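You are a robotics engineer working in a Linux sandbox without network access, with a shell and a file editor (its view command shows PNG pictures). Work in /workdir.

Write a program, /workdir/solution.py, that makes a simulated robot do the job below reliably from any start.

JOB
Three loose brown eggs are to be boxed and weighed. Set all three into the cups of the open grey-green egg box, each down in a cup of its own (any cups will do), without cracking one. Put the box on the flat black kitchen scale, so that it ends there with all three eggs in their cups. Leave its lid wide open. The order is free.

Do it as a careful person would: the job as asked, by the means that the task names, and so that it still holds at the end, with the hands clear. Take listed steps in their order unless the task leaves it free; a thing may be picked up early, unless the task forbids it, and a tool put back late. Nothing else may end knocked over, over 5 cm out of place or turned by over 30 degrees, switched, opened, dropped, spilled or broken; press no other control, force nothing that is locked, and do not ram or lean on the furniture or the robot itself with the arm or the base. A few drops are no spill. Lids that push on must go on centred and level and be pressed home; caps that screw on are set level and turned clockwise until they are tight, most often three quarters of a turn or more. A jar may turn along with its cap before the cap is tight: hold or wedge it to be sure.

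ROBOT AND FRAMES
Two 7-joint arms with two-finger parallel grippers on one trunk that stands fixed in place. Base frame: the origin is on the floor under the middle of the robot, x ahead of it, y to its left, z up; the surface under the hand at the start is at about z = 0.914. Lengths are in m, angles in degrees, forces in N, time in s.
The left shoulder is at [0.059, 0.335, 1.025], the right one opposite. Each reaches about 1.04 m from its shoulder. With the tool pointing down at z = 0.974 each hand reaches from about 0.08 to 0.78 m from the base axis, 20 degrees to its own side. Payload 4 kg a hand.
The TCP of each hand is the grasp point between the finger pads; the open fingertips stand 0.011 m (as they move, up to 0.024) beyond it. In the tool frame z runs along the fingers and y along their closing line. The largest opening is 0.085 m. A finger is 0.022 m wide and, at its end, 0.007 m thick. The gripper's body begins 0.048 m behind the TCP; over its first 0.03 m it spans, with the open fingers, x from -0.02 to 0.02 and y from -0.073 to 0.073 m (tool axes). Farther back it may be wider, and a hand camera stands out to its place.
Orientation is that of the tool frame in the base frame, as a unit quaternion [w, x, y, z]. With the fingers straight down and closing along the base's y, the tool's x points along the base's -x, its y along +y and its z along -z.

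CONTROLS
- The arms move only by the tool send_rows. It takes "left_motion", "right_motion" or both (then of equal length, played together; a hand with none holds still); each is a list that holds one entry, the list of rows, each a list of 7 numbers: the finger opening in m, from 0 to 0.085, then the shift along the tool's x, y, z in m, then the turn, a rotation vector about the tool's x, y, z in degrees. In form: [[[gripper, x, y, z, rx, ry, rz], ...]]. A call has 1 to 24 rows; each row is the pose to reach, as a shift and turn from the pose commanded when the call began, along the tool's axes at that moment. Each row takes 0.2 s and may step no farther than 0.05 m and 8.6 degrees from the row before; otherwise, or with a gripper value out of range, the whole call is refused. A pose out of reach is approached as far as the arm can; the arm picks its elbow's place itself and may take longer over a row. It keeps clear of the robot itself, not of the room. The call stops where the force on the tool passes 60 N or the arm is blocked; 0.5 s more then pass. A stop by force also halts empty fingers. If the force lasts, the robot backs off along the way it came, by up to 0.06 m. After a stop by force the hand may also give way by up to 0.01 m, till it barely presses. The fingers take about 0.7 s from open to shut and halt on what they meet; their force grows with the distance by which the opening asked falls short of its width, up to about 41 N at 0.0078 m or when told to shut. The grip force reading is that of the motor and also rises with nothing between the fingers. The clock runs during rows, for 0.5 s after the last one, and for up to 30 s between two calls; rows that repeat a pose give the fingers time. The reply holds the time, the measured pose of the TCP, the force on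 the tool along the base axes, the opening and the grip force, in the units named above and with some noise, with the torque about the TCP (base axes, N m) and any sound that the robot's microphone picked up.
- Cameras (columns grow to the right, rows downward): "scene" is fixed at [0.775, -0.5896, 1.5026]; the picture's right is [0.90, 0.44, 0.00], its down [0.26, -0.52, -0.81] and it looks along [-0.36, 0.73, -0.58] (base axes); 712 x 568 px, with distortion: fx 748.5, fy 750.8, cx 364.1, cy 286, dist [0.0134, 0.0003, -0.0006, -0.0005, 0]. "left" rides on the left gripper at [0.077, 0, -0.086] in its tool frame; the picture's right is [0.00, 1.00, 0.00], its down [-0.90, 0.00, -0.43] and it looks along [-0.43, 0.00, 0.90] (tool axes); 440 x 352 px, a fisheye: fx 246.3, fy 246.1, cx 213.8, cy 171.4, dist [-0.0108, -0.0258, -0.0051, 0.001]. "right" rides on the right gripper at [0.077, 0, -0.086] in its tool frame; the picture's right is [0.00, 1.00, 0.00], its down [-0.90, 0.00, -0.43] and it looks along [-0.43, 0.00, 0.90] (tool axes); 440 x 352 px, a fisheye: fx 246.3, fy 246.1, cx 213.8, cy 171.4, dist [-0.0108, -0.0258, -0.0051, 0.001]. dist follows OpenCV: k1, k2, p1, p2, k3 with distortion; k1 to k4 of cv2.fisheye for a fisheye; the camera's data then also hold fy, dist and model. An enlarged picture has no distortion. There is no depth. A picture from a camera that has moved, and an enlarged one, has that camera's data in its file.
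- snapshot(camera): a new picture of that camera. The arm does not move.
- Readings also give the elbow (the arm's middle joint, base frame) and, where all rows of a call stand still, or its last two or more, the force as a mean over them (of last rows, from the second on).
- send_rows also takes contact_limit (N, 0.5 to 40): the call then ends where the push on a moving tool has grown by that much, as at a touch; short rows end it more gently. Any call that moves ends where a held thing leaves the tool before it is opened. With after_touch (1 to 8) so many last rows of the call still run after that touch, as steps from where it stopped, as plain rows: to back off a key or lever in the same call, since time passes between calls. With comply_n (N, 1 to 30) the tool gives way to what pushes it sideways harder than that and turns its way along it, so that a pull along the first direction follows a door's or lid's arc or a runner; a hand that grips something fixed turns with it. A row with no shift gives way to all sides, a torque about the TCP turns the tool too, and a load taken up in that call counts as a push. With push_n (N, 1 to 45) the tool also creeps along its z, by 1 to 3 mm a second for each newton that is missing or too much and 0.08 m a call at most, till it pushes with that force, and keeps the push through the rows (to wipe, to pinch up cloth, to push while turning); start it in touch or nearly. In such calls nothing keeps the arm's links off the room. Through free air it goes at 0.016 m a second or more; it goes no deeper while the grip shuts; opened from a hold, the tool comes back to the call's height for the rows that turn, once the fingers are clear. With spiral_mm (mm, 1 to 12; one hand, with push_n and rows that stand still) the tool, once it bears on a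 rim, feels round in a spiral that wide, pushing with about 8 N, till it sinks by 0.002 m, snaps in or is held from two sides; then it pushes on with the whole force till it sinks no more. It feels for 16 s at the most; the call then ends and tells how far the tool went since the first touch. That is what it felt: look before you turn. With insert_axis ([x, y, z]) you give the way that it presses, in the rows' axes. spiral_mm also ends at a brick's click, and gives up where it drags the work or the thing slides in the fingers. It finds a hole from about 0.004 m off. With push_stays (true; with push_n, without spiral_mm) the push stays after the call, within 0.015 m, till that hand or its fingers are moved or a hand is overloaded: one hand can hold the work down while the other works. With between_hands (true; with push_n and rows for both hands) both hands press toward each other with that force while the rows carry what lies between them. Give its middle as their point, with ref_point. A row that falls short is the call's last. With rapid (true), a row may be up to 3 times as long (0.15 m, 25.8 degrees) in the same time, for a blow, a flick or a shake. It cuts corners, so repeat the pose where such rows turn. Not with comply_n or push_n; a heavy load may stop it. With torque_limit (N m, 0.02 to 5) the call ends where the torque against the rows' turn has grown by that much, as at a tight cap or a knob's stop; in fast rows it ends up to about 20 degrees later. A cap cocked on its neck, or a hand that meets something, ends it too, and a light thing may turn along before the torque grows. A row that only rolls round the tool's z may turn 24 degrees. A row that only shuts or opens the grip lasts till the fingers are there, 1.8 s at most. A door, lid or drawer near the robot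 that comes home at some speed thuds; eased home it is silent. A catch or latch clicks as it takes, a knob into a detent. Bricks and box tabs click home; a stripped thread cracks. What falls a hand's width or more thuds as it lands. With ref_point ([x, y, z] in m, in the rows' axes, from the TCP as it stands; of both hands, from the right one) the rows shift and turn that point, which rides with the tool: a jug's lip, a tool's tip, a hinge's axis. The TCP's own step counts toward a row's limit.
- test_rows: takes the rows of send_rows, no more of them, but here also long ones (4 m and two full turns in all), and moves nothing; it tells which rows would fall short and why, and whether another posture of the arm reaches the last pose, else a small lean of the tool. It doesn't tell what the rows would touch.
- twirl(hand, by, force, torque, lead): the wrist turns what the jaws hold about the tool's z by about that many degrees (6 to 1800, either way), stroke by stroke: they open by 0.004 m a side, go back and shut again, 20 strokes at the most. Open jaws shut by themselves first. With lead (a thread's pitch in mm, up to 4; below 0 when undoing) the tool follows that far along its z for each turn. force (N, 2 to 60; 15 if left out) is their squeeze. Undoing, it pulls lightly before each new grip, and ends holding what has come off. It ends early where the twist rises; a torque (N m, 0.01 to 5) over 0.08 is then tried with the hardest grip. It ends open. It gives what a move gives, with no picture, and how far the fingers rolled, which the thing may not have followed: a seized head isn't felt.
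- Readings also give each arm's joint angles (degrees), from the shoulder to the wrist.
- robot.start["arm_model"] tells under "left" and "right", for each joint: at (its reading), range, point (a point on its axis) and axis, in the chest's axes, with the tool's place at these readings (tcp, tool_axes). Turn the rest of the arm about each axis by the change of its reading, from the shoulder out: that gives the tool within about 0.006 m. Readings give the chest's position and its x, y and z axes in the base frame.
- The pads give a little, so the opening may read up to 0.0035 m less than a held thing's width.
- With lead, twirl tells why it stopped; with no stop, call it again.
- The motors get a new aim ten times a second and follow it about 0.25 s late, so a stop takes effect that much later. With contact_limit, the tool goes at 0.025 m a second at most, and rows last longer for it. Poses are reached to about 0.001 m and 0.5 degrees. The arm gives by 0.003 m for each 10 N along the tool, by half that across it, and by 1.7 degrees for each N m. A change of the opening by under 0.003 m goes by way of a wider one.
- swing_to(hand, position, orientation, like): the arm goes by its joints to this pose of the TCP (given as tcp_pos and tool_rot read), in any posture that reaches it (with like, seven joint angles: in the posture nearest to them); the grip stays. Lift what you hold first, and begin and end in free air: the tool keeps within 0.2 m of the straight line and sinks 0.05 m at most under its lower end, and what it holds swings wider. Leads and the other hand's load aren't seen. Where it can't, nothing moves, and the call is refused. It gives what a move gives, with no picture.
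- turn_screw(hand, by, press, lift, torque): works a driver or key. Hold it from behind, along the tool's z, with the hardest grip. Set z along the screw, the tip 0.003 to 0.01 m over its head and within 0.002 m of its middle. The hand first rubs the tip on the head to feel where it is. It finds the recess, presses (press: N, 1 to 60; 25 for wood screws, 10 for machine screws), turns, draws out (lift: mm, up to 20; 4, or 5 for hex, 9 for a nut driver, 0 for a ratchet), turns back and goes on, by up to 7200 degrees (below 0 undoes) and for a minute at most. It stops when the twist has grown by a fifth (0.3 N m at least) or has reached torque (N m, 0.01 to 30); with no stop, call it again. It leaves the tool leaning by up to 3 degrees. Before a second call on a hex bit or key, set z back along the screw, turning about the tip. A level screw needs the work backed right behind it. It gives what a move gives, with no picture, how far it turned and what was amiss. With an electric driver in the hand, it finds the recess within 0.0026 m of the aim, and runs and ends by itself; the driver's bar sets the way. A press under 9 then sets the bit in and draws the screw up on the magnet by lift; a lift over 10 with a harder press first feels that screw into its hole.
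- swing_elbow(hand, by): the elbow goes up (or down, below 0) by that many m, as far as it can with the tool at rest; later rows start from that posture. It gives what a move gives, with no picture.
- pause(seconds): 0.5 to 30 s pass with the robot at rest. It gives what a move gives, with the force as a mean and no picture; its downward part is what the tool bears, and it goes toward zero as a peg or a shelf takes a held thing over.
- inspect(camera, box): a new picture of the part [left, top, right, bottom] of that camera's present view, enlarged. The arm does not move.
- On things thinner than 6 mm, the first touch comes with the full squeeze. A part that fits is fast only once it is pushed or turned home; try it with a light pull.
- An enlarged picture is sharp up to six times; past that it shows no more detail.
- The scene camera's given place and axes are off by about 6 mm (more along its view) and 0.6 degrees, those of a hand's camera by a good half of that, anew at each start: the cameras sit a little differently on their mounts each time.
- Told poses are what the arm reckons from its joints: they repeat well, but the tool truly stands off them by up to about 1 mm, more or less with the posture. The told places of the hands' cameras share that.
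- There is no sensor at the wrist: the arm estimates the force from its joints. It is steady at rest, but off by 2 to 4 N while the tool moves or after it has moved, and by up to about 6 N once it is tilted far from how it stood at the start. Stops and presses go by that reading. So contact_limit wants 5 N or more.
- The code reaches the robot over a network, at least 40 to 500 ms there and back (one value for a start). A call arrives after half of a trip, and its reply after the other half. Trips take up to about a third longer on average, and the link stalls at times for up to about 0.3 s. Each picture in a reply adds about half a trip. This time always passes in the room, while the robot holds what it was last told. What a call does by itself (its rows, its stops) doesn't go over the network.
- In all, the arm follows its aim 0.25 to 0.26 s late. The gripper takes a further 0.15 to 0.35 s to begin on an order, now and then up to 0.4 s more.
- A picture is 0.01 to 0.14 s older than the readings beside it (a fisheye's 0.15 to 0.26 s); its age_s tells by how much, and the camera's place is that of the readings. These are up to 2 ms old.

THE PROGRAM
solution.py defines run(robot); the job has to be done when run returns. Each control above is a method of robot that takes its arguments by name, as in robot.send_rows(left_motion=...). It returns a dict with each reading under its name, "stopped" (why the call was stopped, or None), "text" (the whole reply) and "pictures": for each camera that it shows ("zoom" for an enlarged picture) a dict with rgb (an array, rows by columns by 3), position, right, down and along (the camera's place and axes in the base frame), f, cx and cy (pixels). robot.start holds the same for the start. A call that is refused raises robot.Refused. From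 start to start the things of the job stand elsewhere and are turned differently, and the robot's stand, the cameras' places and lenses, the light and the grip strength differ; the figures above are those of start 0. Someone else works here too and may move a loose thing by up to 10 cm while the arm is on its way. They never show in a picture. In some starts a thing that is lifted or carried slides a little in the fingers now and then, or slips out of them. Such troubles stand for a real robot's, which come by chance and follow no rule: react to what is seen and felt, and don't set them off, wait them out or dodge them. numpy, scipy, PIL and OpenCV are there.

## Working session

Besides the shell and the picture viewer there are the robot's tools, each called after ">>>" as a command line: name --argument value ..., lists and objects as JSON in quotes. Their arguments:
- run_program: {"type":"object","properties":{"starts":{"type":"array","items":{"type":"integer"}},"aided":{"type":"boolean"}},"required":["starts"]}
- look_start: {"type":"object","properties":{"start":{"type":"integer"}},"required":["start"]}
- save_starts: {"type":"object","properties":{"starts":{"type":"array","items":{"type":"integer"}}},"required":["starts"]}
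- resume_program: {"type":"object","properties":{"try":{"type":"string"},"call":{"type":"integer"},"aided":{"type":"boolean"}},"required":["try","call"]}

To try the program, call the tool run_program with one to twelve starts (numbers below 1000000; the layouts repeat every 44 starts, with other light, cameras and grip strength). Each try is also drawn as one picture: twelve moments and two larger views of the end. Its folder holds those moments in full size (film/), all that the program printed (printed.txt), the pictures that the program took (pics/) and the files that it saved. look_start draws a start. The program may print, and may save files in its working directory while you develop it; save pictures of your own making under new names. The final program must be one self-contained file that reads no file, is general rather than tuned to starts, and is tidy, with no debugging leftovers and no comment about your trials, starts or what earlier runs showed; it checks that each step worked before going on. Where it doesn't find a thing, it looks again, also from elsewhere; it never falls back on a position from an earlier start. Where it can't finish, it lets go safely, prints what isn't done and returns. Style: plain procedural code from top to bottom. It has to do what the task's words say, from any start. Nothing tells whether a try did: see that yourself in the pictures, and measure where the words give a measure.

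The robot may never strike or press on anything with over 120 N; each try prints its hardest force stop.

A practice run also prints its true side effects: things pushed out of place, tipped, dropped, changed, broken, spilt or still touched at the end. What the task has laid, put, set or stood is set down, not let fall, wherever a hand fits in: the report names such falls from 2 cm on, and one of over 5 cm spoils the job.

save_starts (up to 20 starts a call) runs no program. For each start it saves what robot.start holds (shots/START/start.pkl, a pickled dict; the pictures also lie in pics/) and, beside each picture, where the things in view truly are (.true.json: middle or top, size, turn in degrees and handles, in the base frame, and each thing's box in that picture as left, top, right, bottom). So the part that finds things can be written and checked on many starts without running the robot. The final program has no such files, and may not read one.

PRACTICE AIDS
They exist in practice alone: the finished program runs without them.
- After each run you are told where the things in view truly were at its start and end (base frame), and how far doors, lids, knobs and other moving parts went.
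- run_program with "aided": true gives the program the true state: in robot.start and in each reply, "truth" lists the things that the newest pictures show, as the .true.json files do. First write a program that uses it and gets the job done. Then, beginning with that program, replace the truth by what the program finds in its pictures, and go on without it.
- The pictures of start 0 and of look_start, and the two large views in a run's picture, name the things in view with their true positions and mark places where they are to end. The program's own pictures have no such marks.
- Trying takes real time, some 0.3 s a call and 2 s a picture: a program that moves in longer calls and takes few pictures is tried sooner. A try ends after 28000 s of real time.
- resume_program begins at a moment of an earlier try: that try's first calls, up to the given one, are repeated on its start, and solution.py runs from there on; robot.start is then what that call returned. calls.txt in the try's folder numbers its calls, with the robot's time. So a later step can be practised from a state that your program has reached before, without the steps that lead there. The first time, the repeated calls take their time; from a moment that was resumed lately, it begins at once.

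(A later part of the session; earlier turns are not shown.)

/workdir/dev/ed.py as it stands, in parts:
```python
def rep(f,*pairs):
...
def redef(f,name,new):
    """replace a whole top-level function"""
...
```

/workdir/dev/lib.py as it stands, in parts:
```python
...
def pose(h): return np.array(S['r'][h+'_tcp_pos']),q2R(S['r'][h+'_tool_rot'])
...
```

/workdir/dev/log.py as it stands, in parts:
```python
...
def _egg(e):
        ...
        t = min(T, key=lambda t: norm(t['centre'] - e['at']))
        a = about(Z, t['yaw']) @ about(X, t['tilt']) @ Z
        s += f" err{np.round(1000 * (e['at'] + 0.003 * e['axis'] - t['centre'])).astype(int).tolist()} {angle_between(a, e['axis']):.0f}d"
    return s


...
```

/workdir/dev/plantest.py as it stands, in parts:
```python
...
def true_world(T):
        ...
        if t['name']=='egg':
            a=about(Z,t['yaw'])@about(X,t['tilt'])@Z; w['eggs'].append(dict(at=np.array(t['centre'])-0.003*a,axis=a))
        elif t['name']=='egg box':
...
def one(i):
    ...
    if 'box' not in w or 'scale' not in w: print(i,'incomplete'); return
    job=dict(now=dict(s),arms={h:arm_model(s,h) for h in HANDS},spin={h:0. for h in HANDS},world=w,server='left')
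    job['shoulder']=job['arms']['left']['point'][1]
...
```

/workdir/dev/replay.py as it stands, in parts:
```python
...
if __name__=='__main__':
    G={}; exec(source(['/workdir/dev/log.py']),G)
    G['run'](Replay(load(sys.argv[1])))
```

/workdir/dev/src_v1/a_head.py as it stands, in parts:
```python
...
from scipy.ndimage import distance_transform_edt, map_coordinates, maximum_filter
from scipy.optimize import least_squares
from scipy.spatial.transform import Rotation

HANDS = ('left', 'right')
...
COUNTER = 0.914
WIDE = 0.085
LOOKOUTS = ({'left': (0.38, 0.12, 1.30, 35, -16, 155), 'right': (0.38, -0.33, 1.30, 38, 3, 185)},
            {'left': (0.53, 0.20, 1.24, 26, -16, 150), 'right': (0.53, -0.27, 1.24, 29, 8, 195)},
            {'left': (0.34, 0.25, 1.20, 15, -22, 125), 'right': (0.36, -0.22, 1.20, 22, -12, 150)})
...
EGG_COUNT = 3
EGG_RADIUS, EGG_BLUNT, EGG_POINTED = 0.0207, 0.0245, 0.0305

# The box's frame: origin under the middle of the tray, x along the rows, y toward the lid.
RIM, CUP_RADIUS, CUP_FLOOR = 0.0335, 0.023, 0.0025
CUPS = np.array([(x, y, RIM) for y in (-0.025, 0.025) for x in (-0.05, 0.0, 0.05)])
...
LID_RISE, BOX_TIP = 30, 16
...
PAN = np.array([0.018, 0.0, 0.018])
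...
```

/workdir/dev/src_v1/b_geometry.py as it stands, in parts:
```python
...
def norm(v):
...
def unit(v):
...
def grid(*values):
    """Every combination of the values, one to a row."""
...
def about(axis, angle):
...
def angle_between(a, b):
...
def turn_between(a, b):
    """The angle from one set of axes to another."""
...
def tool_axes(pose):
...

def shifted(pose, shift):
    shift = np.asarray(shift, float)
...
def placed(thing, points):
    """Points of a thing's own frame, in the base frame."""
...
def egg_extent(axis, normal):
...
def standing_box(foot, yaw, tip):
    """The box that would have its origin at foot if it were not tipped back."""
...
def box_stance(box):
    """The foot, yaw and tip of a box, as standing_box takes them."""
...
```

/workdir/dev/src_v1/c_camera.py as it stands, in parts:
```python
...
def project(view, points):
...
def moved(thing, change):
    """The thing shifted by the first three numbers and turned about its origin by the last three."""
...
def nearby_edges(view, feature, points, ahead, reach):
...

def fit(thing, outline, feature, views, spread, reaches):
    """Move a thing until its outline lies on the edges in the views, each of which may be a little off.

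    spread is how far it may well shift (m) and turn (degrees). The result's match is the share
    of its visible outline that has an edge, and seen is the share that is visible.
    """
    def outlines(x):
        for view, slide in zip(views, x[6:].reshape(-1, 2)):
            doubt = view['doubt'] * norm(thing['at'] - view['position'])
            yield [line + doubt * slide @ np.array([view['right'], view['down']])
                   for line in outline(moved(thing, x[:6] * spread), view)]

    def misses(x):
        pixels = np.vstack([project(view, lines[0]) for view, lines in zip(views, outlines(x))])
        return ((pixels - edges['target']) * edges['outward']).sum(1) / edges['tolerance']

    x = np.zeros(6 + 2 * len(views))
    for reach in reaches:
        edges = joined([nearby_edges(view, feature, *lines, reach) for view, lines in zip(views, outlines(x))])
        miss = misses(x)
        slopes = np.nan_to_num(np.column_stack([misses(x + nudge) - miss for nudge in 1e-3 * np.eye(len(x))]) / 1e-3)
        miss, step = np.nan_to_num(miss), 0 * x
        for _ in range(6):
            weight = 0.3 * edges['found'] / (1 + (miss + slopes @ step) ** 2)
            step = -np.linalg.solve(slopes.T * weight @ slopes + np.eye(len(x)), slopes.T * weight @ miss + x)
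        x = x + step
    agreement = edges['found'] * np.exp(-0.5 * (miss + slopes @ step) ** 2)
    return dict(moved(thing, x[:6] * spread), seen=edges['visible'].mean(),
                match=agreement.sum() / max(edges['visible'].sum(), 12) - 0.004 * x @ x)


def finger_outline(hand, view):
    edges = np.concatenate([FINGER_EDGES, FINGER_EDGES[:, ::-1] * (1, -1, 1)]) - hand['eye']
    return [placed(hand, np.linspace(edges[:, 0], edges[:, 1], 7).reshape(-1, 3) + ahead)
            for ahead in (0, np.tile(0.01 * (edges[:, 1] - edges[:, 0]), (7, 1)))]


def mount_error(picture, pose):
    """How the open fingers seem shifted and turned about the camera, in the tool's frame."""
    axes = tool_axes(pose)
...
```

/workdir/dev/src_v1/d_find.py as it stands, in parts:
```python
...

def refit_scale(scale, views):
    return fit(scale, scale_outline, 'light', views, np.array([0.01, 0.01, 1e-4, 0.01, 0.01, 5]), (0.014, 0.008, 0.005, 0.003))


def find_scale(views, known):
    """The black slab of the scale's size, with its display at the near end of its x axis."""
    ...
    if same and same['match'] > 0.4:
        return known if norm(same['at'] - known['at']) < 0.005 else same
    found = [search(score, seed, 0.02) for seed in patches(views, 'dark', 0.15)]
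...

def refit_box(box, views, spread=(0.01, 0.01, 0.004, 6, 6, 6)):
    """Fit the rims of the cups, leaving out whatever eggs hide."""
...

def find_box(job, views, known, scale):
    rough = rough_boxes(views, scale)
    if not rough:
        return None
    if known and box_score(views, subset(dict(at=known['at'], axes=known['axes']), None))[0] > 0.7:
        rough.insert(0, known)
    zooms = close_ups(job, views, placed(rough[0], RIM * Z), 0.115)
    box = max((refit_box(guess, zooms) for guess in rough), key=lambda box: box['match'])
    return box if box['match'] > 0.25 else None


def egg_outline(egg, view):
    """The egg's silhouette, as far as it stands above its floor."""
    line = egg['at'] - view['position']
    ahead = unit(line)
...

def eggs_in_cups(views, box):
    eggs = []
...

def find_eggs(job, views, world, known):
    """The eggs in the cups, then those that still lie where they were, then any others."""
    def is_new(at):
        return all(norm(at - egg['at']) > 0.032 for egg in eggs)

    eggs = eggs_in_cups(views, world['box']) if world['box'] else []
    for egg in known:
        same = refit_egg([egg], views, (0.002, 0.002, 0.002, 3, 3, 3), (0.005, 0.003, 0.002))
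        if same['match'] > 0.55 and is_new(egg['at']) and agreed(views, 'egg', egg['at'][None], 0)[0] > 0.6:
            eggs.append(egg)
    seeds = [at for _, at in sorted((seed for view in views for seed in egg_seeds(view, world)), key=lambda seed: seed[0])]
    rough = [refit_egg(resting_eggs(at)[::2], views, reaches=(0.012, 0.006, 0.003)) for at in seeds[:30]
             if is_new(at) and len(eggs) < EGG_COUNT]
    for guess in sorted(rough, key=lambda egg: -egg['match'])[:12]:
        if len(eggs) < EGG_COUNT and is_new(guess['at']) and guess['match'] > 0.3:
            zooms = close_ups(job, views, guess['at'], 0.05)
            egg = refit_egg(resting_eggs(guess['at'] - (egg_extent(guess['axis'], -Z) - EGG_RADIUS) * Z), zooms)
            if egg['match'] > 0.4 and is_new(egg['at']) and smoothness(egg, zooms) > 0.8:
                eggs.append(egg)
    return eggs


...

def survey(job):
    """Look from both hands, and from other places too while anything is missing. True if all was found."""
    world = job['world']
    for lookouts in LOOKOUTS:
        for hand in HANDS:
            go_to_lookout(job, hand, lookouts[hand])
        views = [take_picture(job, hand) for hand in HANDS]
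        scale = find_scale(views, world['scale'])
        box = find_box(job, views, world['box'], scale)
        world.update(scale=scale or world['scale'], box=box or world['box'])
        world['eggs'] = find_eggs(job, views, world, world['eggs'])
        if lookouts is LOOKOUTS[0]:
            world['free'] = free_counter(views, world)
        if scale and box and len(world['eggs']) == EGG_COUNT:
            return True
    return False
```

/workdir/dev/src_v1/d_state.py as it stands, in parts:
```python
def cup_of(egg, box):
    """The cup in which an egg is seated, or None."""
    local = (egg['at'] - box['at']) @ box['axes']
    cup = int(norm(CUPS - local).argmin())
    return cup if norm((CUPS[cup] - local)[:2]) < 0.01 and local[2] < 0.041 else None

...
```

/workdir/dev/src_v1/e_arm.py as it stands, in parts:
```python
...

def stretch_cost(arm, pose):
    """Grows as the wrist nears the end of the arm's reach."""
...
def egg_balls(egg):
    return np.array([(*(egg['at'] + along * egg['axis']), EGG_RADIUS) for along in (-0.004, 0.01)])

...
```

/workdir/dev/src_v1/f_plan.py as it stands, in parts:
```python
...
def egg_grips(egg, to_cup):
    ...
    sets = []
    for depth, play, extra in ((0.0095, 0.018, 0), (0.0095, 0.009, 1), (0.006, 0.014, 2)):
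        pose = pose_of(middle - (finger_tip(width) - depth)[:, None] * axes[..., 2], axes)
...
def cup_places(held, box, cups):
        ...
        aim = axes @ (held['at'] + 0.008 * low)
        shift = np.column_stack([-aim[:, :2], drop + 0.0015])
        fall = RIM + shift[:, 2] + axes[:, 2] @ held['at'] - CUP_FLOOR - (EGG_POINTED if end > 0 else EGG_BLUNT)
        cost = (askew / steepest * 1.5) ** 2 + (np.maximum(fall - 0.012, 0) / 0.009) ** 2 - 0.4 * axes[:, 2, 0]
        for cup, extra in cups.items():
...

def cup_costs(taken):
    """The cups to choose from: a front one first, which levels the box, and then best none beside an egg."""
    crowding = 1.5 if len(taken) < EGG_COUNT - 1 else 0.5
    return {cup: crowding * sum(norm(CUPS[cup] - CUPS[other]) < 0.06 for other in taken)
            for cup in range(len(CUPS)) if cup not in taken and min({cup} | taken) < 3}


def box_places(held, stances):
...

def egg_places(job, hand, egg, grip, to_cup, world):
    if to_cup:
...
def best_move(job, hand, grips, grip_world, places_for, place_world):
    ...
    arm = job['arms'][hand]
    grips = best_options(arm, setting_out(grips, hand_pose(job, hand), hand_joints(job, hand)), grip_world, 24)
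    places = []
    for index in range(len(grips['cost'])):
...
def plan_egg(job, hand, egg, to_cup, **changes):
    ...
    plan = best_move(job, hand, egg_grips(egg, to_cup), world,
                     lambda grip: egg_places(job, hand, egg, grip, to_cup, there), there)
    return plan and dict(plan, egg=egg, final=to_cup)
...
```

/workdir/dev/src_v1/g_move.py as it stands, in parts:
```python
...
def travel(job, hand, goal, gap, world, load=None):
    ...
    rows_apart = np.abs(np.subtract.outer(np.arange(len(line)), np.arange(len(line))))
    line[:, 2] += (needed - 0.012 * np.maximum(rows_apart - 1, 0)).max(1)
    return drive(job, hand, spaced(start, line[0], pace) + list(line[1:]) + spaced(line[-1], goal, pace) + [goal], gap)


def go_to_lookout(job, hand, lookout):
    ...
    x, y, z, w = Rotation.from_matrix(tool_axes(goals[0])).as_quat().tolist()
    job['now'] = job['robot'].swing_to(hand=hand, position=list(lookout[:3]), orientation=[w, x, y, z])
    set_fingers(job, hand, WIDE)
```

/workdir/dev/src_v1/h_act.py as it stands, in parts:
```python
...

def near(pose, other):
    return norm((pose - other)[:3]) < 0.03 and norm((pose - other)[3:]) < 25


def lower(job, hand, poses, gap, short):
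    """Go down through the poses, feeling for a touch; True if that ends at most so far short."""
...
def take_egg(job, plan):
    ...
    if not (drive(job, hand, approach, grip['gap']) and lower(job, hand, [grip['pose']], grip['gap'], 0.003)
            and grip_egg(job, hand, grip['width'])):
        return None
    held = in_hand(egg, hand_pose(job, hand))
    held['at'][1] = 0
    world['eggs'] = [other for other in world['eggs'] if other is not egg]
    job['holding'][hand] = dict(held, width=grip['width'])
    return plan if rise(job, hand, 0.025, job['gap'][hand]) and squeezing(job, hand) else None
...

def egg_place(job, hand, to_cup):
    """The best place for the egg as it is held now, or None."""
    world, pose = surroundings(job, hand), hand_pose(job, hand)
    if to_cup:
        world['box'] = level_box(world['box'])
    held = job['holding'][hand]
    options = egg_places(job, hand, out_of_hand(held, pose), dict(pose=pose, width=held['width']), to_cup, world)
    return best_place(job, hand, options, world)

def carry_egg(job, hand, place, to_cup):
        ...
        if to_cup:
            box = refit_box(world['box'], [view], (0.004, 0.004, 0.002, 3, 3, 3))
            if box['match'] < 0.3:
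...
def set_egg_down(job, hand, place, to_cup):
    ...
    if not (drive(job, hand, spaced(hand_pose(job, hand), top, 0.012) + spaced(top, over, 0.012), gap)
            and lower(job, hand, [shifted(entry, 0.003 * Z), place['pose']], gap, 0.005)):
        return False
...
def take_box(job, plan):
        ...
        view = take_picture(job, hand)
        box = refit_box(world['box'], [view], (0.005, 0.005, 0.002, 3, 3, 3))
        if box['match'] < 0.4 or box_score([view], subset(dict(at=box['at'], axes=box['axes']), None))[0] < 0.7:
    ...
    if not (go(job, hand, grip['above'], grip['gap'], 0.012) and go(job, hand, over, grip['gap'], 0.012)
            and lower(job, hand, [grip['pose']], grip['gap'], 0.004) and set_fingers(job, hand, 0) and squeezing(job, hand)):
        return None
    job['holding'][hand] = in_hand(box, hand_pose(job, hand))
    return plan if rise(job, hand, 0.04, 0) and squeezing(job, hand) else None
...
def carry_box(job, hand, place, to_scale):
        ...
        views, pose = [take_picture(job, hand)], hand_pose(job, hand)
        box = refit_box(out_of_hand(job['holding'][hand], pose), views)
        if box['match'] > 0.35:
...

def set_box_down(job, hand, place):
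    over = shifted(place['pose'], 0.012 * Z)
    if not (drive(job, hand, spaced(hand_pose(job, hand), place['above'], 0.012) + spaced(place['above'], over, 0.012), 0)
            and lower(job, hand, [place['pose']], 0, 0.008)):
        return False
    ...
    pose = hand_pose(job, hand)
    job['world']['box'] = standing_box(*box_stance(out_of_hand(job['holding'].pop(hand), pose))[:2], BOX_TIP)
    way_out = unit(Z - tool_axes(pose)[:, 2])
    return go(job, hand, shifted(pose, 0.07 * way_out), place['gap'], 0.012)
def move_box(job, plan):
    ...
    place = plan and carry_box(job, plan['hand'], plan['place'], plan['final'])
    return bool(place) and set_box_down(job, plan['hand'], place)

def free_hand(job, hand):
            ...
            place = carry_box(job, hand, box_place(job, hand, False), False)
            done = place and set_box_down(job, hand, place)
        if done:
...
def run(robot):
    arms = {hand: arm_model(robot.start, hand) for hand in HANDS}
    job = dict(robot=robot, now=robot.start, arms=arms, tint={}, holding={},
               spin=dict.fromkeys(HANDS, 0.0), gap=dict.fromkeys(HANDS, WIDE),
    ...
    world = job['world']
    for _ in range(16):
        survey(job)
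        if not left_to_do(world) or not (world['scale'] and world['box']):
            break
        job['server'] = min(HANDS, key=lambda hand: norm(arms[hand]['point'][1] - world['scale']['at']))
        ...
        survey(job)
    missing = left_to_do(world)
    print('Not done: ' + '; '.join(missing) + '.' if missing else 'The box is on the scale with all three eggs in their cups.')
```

```bash
cd /workdir/dev; cat > e1.py <<'E'
from ed import *
rep('a_head.py','0.0207, 0.0245, 0.0305','0.0207, 0.022, 0.033','0.0335, 0.023, 0.0025','0.0335, 0.023, 0.0035','from scipy.optimize import least_squares\n','')
redef('b_geometry.py','apply','')
rep('e_arm.py','for along in (-0.004, 0.01)','for along in (-0.0015, 0.0115)')
redef('c_camera.py','fit','''
def fit(thing, outline, feature, views, spread, reaches):
    """Move a thing until its outline lies on the edges in the views, each of which may be a little off.

    spread is how far it may well shift (m) and turn (degrees). The result's match is the share of its
    visible outline that has an edge, seen is the share that is visible, and its views are put right.
    """
    def aligned(x):
        for view, slide in zip(views, x[6:].reshape(-1, 3)):
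            distance = norm(thing['at'] - view['position'])
            slide = view['doubt'] * slide * (distance, distance, 0.6)
            yield dict(view, position=view['position'] + slide @ np.array([view['right'], view['down'], view['along']]))

    def misses(x):
        there = moved(thing, x[:6] * spread)
        pixels = np.vstack([project(view, outline(there, view)[0]) for view in aligned(x)])
        return ((pixels - edges['target']) * edges['outward']).sum(1) / edges['tolerance']

    x = np.zeros(6 + 3 * len(views))
    for reach in reaches:
        edges = joined([nearby_edges(view, feature, *outline(moved(thing, x[:6] * spread), view), reach)
                        for view in aligned(x)])
        miss = misses(x)
        slopes = np.nan_to_num(np.column_stack([misses(x + nudge) - miss for nudge in 1e-3 * np.eye(len(x))]) / 1e-3)
        miss, step = np.nan_to_num(miss), 0 * x
        for _ in range(6):
            weight = 0.3 * edges['found'] / (1 + (miss + slopes @ step) ** 2)
            step = -np.linalg.solve(slopes.T * weight @ slopes + np.eye(len(x)), slopes.T * weight @ miss + x)
        x = x + step
    agreement = edges['found'] * np.exp(-0.5 * (miss + slopes @ step) ** 2)
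    return dict(moved(thing, x[:6] * spread), seen=edges['visible'].mean(), views=list(aligned(x)),
                match=agreement.sum() / max(edges['visible'].sum(), 12) - 0.004 * x @ x)


def without(view, *features):
    """The view with its brightness blanked out wherever one of the features shows."""
    hidden = maximum_filter(sum(view[feature] > 0.6 for feature in features), 5)
    return dict(view, light=np.where(hidden, np.nan, view['light']))
''')
redef('d_find.py','refit_scale','''
def refit_scale(scale, views):
    views = [without(view, 'egg', 'green') for view in views]
    return fit(scale, scale_outline, 'light', views, np.array([0.01, 0.01, 0, 0, 0, 5]), (0.014, 0.008, 0.005, 0.003))
''')
rep('d_find.py',"known['at']) < 0.005 else same","known['at']) < 0.012 else same")
redef('d_find.py','refit_box','''
def refit_box(box, views, spread):
    """Fit the rims of the cups, leaving out whatever eggs hide."""
    views = [without(view, 'egg') for view in views]
    return fit(box, cup_outline, 'light', views, np.array(spread), (0.009, 0.006, 0.004, 0.003, 0.002, 0.0015))
''')
redef('d_find.py','find_box','''
def find_box(job, views, known, scale):
    """The box as it stands on the counter or the scale or, if that fits far better, askew."""
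    rough = rough_boxes(views, scale)
    if known and box_score(views, subset(dict(at=known['at'], axes=known['axes']), None))[0] > 0.7:
        rough.insert(0, known)
    if not rough:
        return None
    zooms = close_ups(job, views, placed(rough[0], RIM * Z), 0.115)
    box = max((refit_box(guess, zooms, (0.01, 0.01, 0, 0, 0, 6)) for guess in rough), key=lambda box: box['match'])
    askew = refit_box(box, zooms, (0.01, 0.01, 0.006, 6, 6, 6))
    box = askew if askew['match'] > 1.3 * box['match'] else box
    return box if box['match'] > 0.25 else None
''')
redef('d_find.py','eggs_in_cups','''
def eggs_in_cups(box):
    views, eggs = [dict(view, doubt=0.001) for view in box['views']], []
    for cup in CUPS:
        crown = placed(box, cup + grid((-0.006, 0.006), (-0.006, 0.006), (0.013,)))
        if agreed(views, 'egg', crown, 0).mean() > 0.7:
            guesses = [dict(at=placed(box, cup + (CUP_FLOOR + low - RIM) * Z), axis=end * box['axes'][:, 2],
                            floor=placed(box, cup)[2] + 0.002) for end, low in ((-1, EGG_POINTED), (1, EGG_BLUNT))]
            eggs.append(refit_egg(guesses, views, (0.004, 0.004, 0.004, 12, 12, 12), (0.006, 0.004, 0.002)))
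    return [dict(egg, floor=0) for egg in eggs if egg['match'] > 0.45 and cup_of(egg, box) is not None]
''')
redef('d_find.py','find_eggs','''
def find_eggs(job, views, world, known):
    """Add to the world's eggs: first those that still lie where they were, then any others."""
    def is_new(at, others=()):
        return len(eggs) < EGG_COUNT and all(norm(at - egg['at']) > 0.032 for egg in [*eggs, *others])

    eggs, tried = world['eggs'], []
    for egg in known:
        same = refit_egg([egg], views, (0.002, 0.002, 0.002, 3, 3, 3), (0.005, 0.003, 0.002))
        if same['match'] > 0.55 and is_new(egg['at']) and agreed(views, 'egg', egg['at'][None], 0)[0] > 0.6:
            eggs.append(egg)
    seeds = [at for _, at in sorted((seed for view in views for seed in egg_seeds(view, world)), key=lambda seed: seed[0])]
    rough = [refit_egg(resting_eggs(at)[::2], views, reaches=(0.012, 0.006, 0.003)) for at in seeds[:40] if is_new(at)]
    for guess in sorted(rough, key=lambda egg: -egg['match']):
        if is_new(guess['at'], tried) and guess['match'] > 0.25 and len(tried) < 12:
            tried.append(guess)
            zooms = close_ups(job, views, guess['at'], 0.05)
            egg = refit_egg(resting_eggs(guess['at'] - (egg_extent(guess['axis'], -Z) - EGG_RADIUS) * Z), zooms)
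            if egg['match'] > 0.4 and is_new(egg['at']) and smoothness(egg, zooms) > 0.8:
                eggs.append(egg)
''')
redef('d_find.py','survey','''
def survey(job):
    """Look from both hands, and from other places too while anything is missing."""
    known, world, seen = job['world'], dict(scale=None, box=None, eggs=[]), []
    for lookouts in LOOKOUTS:
        go_to_lookouts(job, lookouts)
        views = [take_picture(job, hand) for hand in HANDS]
        seen += views
        world['scale'] = world['scale'] or find_scale(views, known['scale'])
        if not world['box']:
            world['box'] = find_box(job, views, known['box'], world['scale'] or known['scale'])
            if world['box']:
                world['eggs'] = eggs_in_cups(world['box']) + loose_eggs(world)
        find_eggs(job, views, world, known['eggs'])
        if world['scale'] and world['box'] and len(world['eggs']) >= EGG_COUNT:
            break
    go_to_lookouts(job, LOOKOUTS[0])
    job['world'] = dict(world, free=free_counter(seen, world))
''')
rep('d_state.py',"local = (egg['at'] - box['at']) @ box['axes']","local = (egg['at'] + (EGG_POINTED - EGG_BLUNT) / 2 * egg['axis'] - box['at']) @ box['axes']","local[2] < 0.041","local[2] < 0.039")
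redef('e_arm.py','stretch_cost','''
def outreach(arm, pose):
    """How much farther the wrist could be from the shoulder, and the way in which it lies."""
    shoulder, elbow, wrist = arm['point'][[1, 3, 5]]
    way = pose[..., :3] - norm(arm['tcp'] - wrist) * tool_axes(pose)[..., 2] - shoulder
    return norm(elbow - shoulder) + norm(wrist - elbow) - norm(way), unit(way)


def stretch_cost(arm, pose):
    """Grows as the wrist nears the end of the arm's reach."""
    spare = outreach(arm, pose)[0]
    return np.where(spare > 0.008, (np.maximum(0.045 - spare, 0) / 0.03) ** 2, np.inf)
''')
rep('f_plan.py',"((0.0095, 0.018, 0), (0.0095, 0.009, 1), (0.006, 0.014, 2))","((0.0095, 0.018, 0), (0.0095, 0.009, 1), (0.0065, 0.018, 0.4), (0.0065, 0.009, 1.4))",
 "drop + 0.0015","drop + 0.0005","0.012, 0) / 0.009) ** 2","0.012, 0) / 0.007) ** 2",
 "    grips = best_options(arm, setting_out(grips, hand_pose(job, hand), hand_joints(job, hand)), grip_world, 24)\n",
 """    again = sum(3 * near(grips['pose'], pose) for pose in job['failed'])
    grips = best_options(arm, setting_out(grips, hand_pose(job, hand), hand_joints(job, hand), again), grip_world, 24)
""","def egg_places(job, hand, egg,","def egg_places(job, egg,","egg_places(job, hand, egg, grip, to_cup, there)","egg_places(job, egg, grip, to_cup, there)")
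redef('f_plan.py','cup_costs','''
def cup_costs(taken):
    """The cups to choose from: a front one first, which levels the box; best the corners, which leave it a grip."""
    weight = 1.0 if len(taken) < EGG_COUNT - 1 else 0.4
    return {cup: weight * sum([CUPS[cup, 0] == 0] + [norm(CUPS[cup] - CUPS[other]) < 0.06 for other in taken])
            for cup in range(len(CUPS)) if cup not in taken and min({cup} | taken) < 3}
''')
rep('b_geometry.py',"def shifted(pose, shift):",'''def near(pose, other):
    return (norm((pose - other)[..., :3]) < 0.03) & (turn_between(tool_axes(pose), tool_axes(other)) < 25)


def shifted(pose, shift):''')
redef('h_act.py','near','')
rep('g_move.py',"rows_apart - 1, 0)).max(1)\n","""rows_apart - 1, 0)).max(1)
    spare, way = outreach(job['arms'][hand], line)
    line[:, :2] -= (np.maximum(0.008 - spare, 0) / norm(way[:, :2]) ** 2)[:, None] * way[:, :2]
""",
"""    job['now'] = job['robot'].swing_to(hand=hand, position=list(lookout[:3]), orientation=[w, x, y, z])
    set_fingers(job, hand, WIDE)
""",'''    try:
        job['now'] = job['robot'].swing_to(hand=hand, position=list(lookout[:3]), orientation=[w, x, y, z])
    except job['robot'].Refused:
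        pass  # the pictures are then taken from where the hand is
    set_fingers(job, hand, WIDE)


def go_to_lookouts(job, lookouts):
    """The lower hand goes first, out from under the other."""
    for hand in sorted(HANDS, key=lambda hand: hand_pose(job, hand)[2]):
        go_to_lookout(job, hand, lookouts[hand])
''')
redef('h_act.py','egg_place','''
def egg_place(job, hand, to_cup):
    """The best place for the egg as it is held now, or None."""
    world, held = surroundings(job, hand), job['holding'][hand]
    if to_cup:
        world['box'] = level_box(world['box'])
    return best_place(job, hand, egg_places(job, out_of_hand(held, held['pose']), held, to_cup, world), world)
''')
rep('h_act.py',
"and grip_egg(job, hand, grip['width'])):\n","and grip_egg(job, hand, grip['width'])):\n        job['failed'].append(grip['pose'])\n",
"dict(held, width=grip['width'])","dict(held, width=grip['width'], pose=grip['pose'])",
"(0.004, 0.004, 0.002, 3, 3, 3))","(0.003, 0.003, 0, 0, 0, 2))",
"(0.005, 0.005, 0.002, 3, 3, 3))","(0.005, 0.005, 0, 0, 0, 3))",
"pose), views)","pose), views, (0.006, 0.006, 0.006, 6, 6, 6))",
"place['pose']], gap, 0.005)):","place['pose']], gap, 0.006 if to_cup else 0.012)):",
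"set_fingers(job, hand, 0) and squeezing(job, hand)):\n","set_fingers(job, hand, 0) and squeezing(job, hand)):\n        job['failed'].append(grip['pose'])\n",
"def set_box_down(job, hand, place):\n    over = shifted(place['pose'], 0.012 * Z)","def set_box_down(job, hand, place, to_scale):\n    over = shifted(place['pose'], 0.022 * Z)",
"lower(job, hand, [place['pose']], 0, 0.008)","lower(job, hand, [shifted(place['pose'], -0.002 * Z)], 0, 0.022)",
"    job['world']['box'] = standing_box(*box_stance(out_of_hand(job['holding'].pop(hand), pose))[:2], BOX_TIP)\n",
"""    foot, yaw, _ = box_stance(out_of_hand(job['holding'].pop(hand), pose))
    foot[2] = COUNTER + PAN[2] * to_scale
    job['world']['box'] = standing_box(foot, yaw, BOX_TIP)
""",
"set_box_down(job, plan['hand'], place)","set_box_down(job, plan['hand'], place, plan['final'])",
"done = place and set_box_down(job, hand, place)","done = place and set_box_down(job, hand, place, False)",
"tint={}, holding={},","tint={}, holding={}, failed=[],",
"    world = job['world']\n    for _ in range(16):\n        survey(job)\n","    for _ in range(16):\n        survey(job)\n        world = job['world']\n",
"missing = left_to_do(world)\n    print","missing = left_to_do(job['world'])\n    print")
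rep('/workdir/dev/log.py',"0.003 * e['axis']","0.0055 * e['axis']","a = about(Z, t['yaw']) @ about(X, t['tilt']) @ Z","a = about(Z, t['yaw']) @ about(X, t['tilt']) @ Z; a = min((a, a * (-1, -1, 1), -a, a * (1, 1, -1)), key=lambda a: angle_between(a, e['axis']))")
rep('/workdir/dev/plantest.py',"-0.003*a","-0.0055*a","server='left')","server='left',failed=[])")
E
python e1.py && python build.py log.py && OMP_NUM_THREADS=1 python plantest.py 0 3 15 22 27 40 7
```

```text
0 n3 Bl1.3(18/8,0s)l8y-15 El2.5(36/42,0s) El4.6(36/48,0s) HOME! El2.4(36/46,0s)
3 n3 Bl1.9(18/13,0s)l8y75 El5.8(36/44,0s) El3.3(10/10,1s) Err1.1(10/10,1s) El2.9(36/37,0s)
15 n3 Bl4.5(24/18,0s)l8y120 El2.5(28/42,0s) El2.9(20/20,1s) Erl4.8(20/20,1s) El2.4(28/47,0s)
22 n3 Bl5.7(16/22,0s)l32y-0 El6.4(10/42,0s) El5.7(44/39,0s) El3.8(28/28,0s)
27 n3 Brr6.1(16/22,0s)l32y-30 Bl2.3(0/16,0s)l16y0 El1.9(36/42,0s) El6.6(44/42,0s) El3.3(20/19,0s)
40 n3 Brr6.4(16/32,0s)l32y-45 Bl2.1(0/16,0s)l16y-30 El2.6(10/10,1s) Err0.6(0/0,2s) El2.8(36/37,0s) El9.1(10/42,1s)
7 n3 Bl1.3(18/8,0s)l8y-45 El3.9(20/37,0s) El2.2(10/10,1s) Err0.8(0/0,1s) El2.7(44/41,0s) HOME!
```

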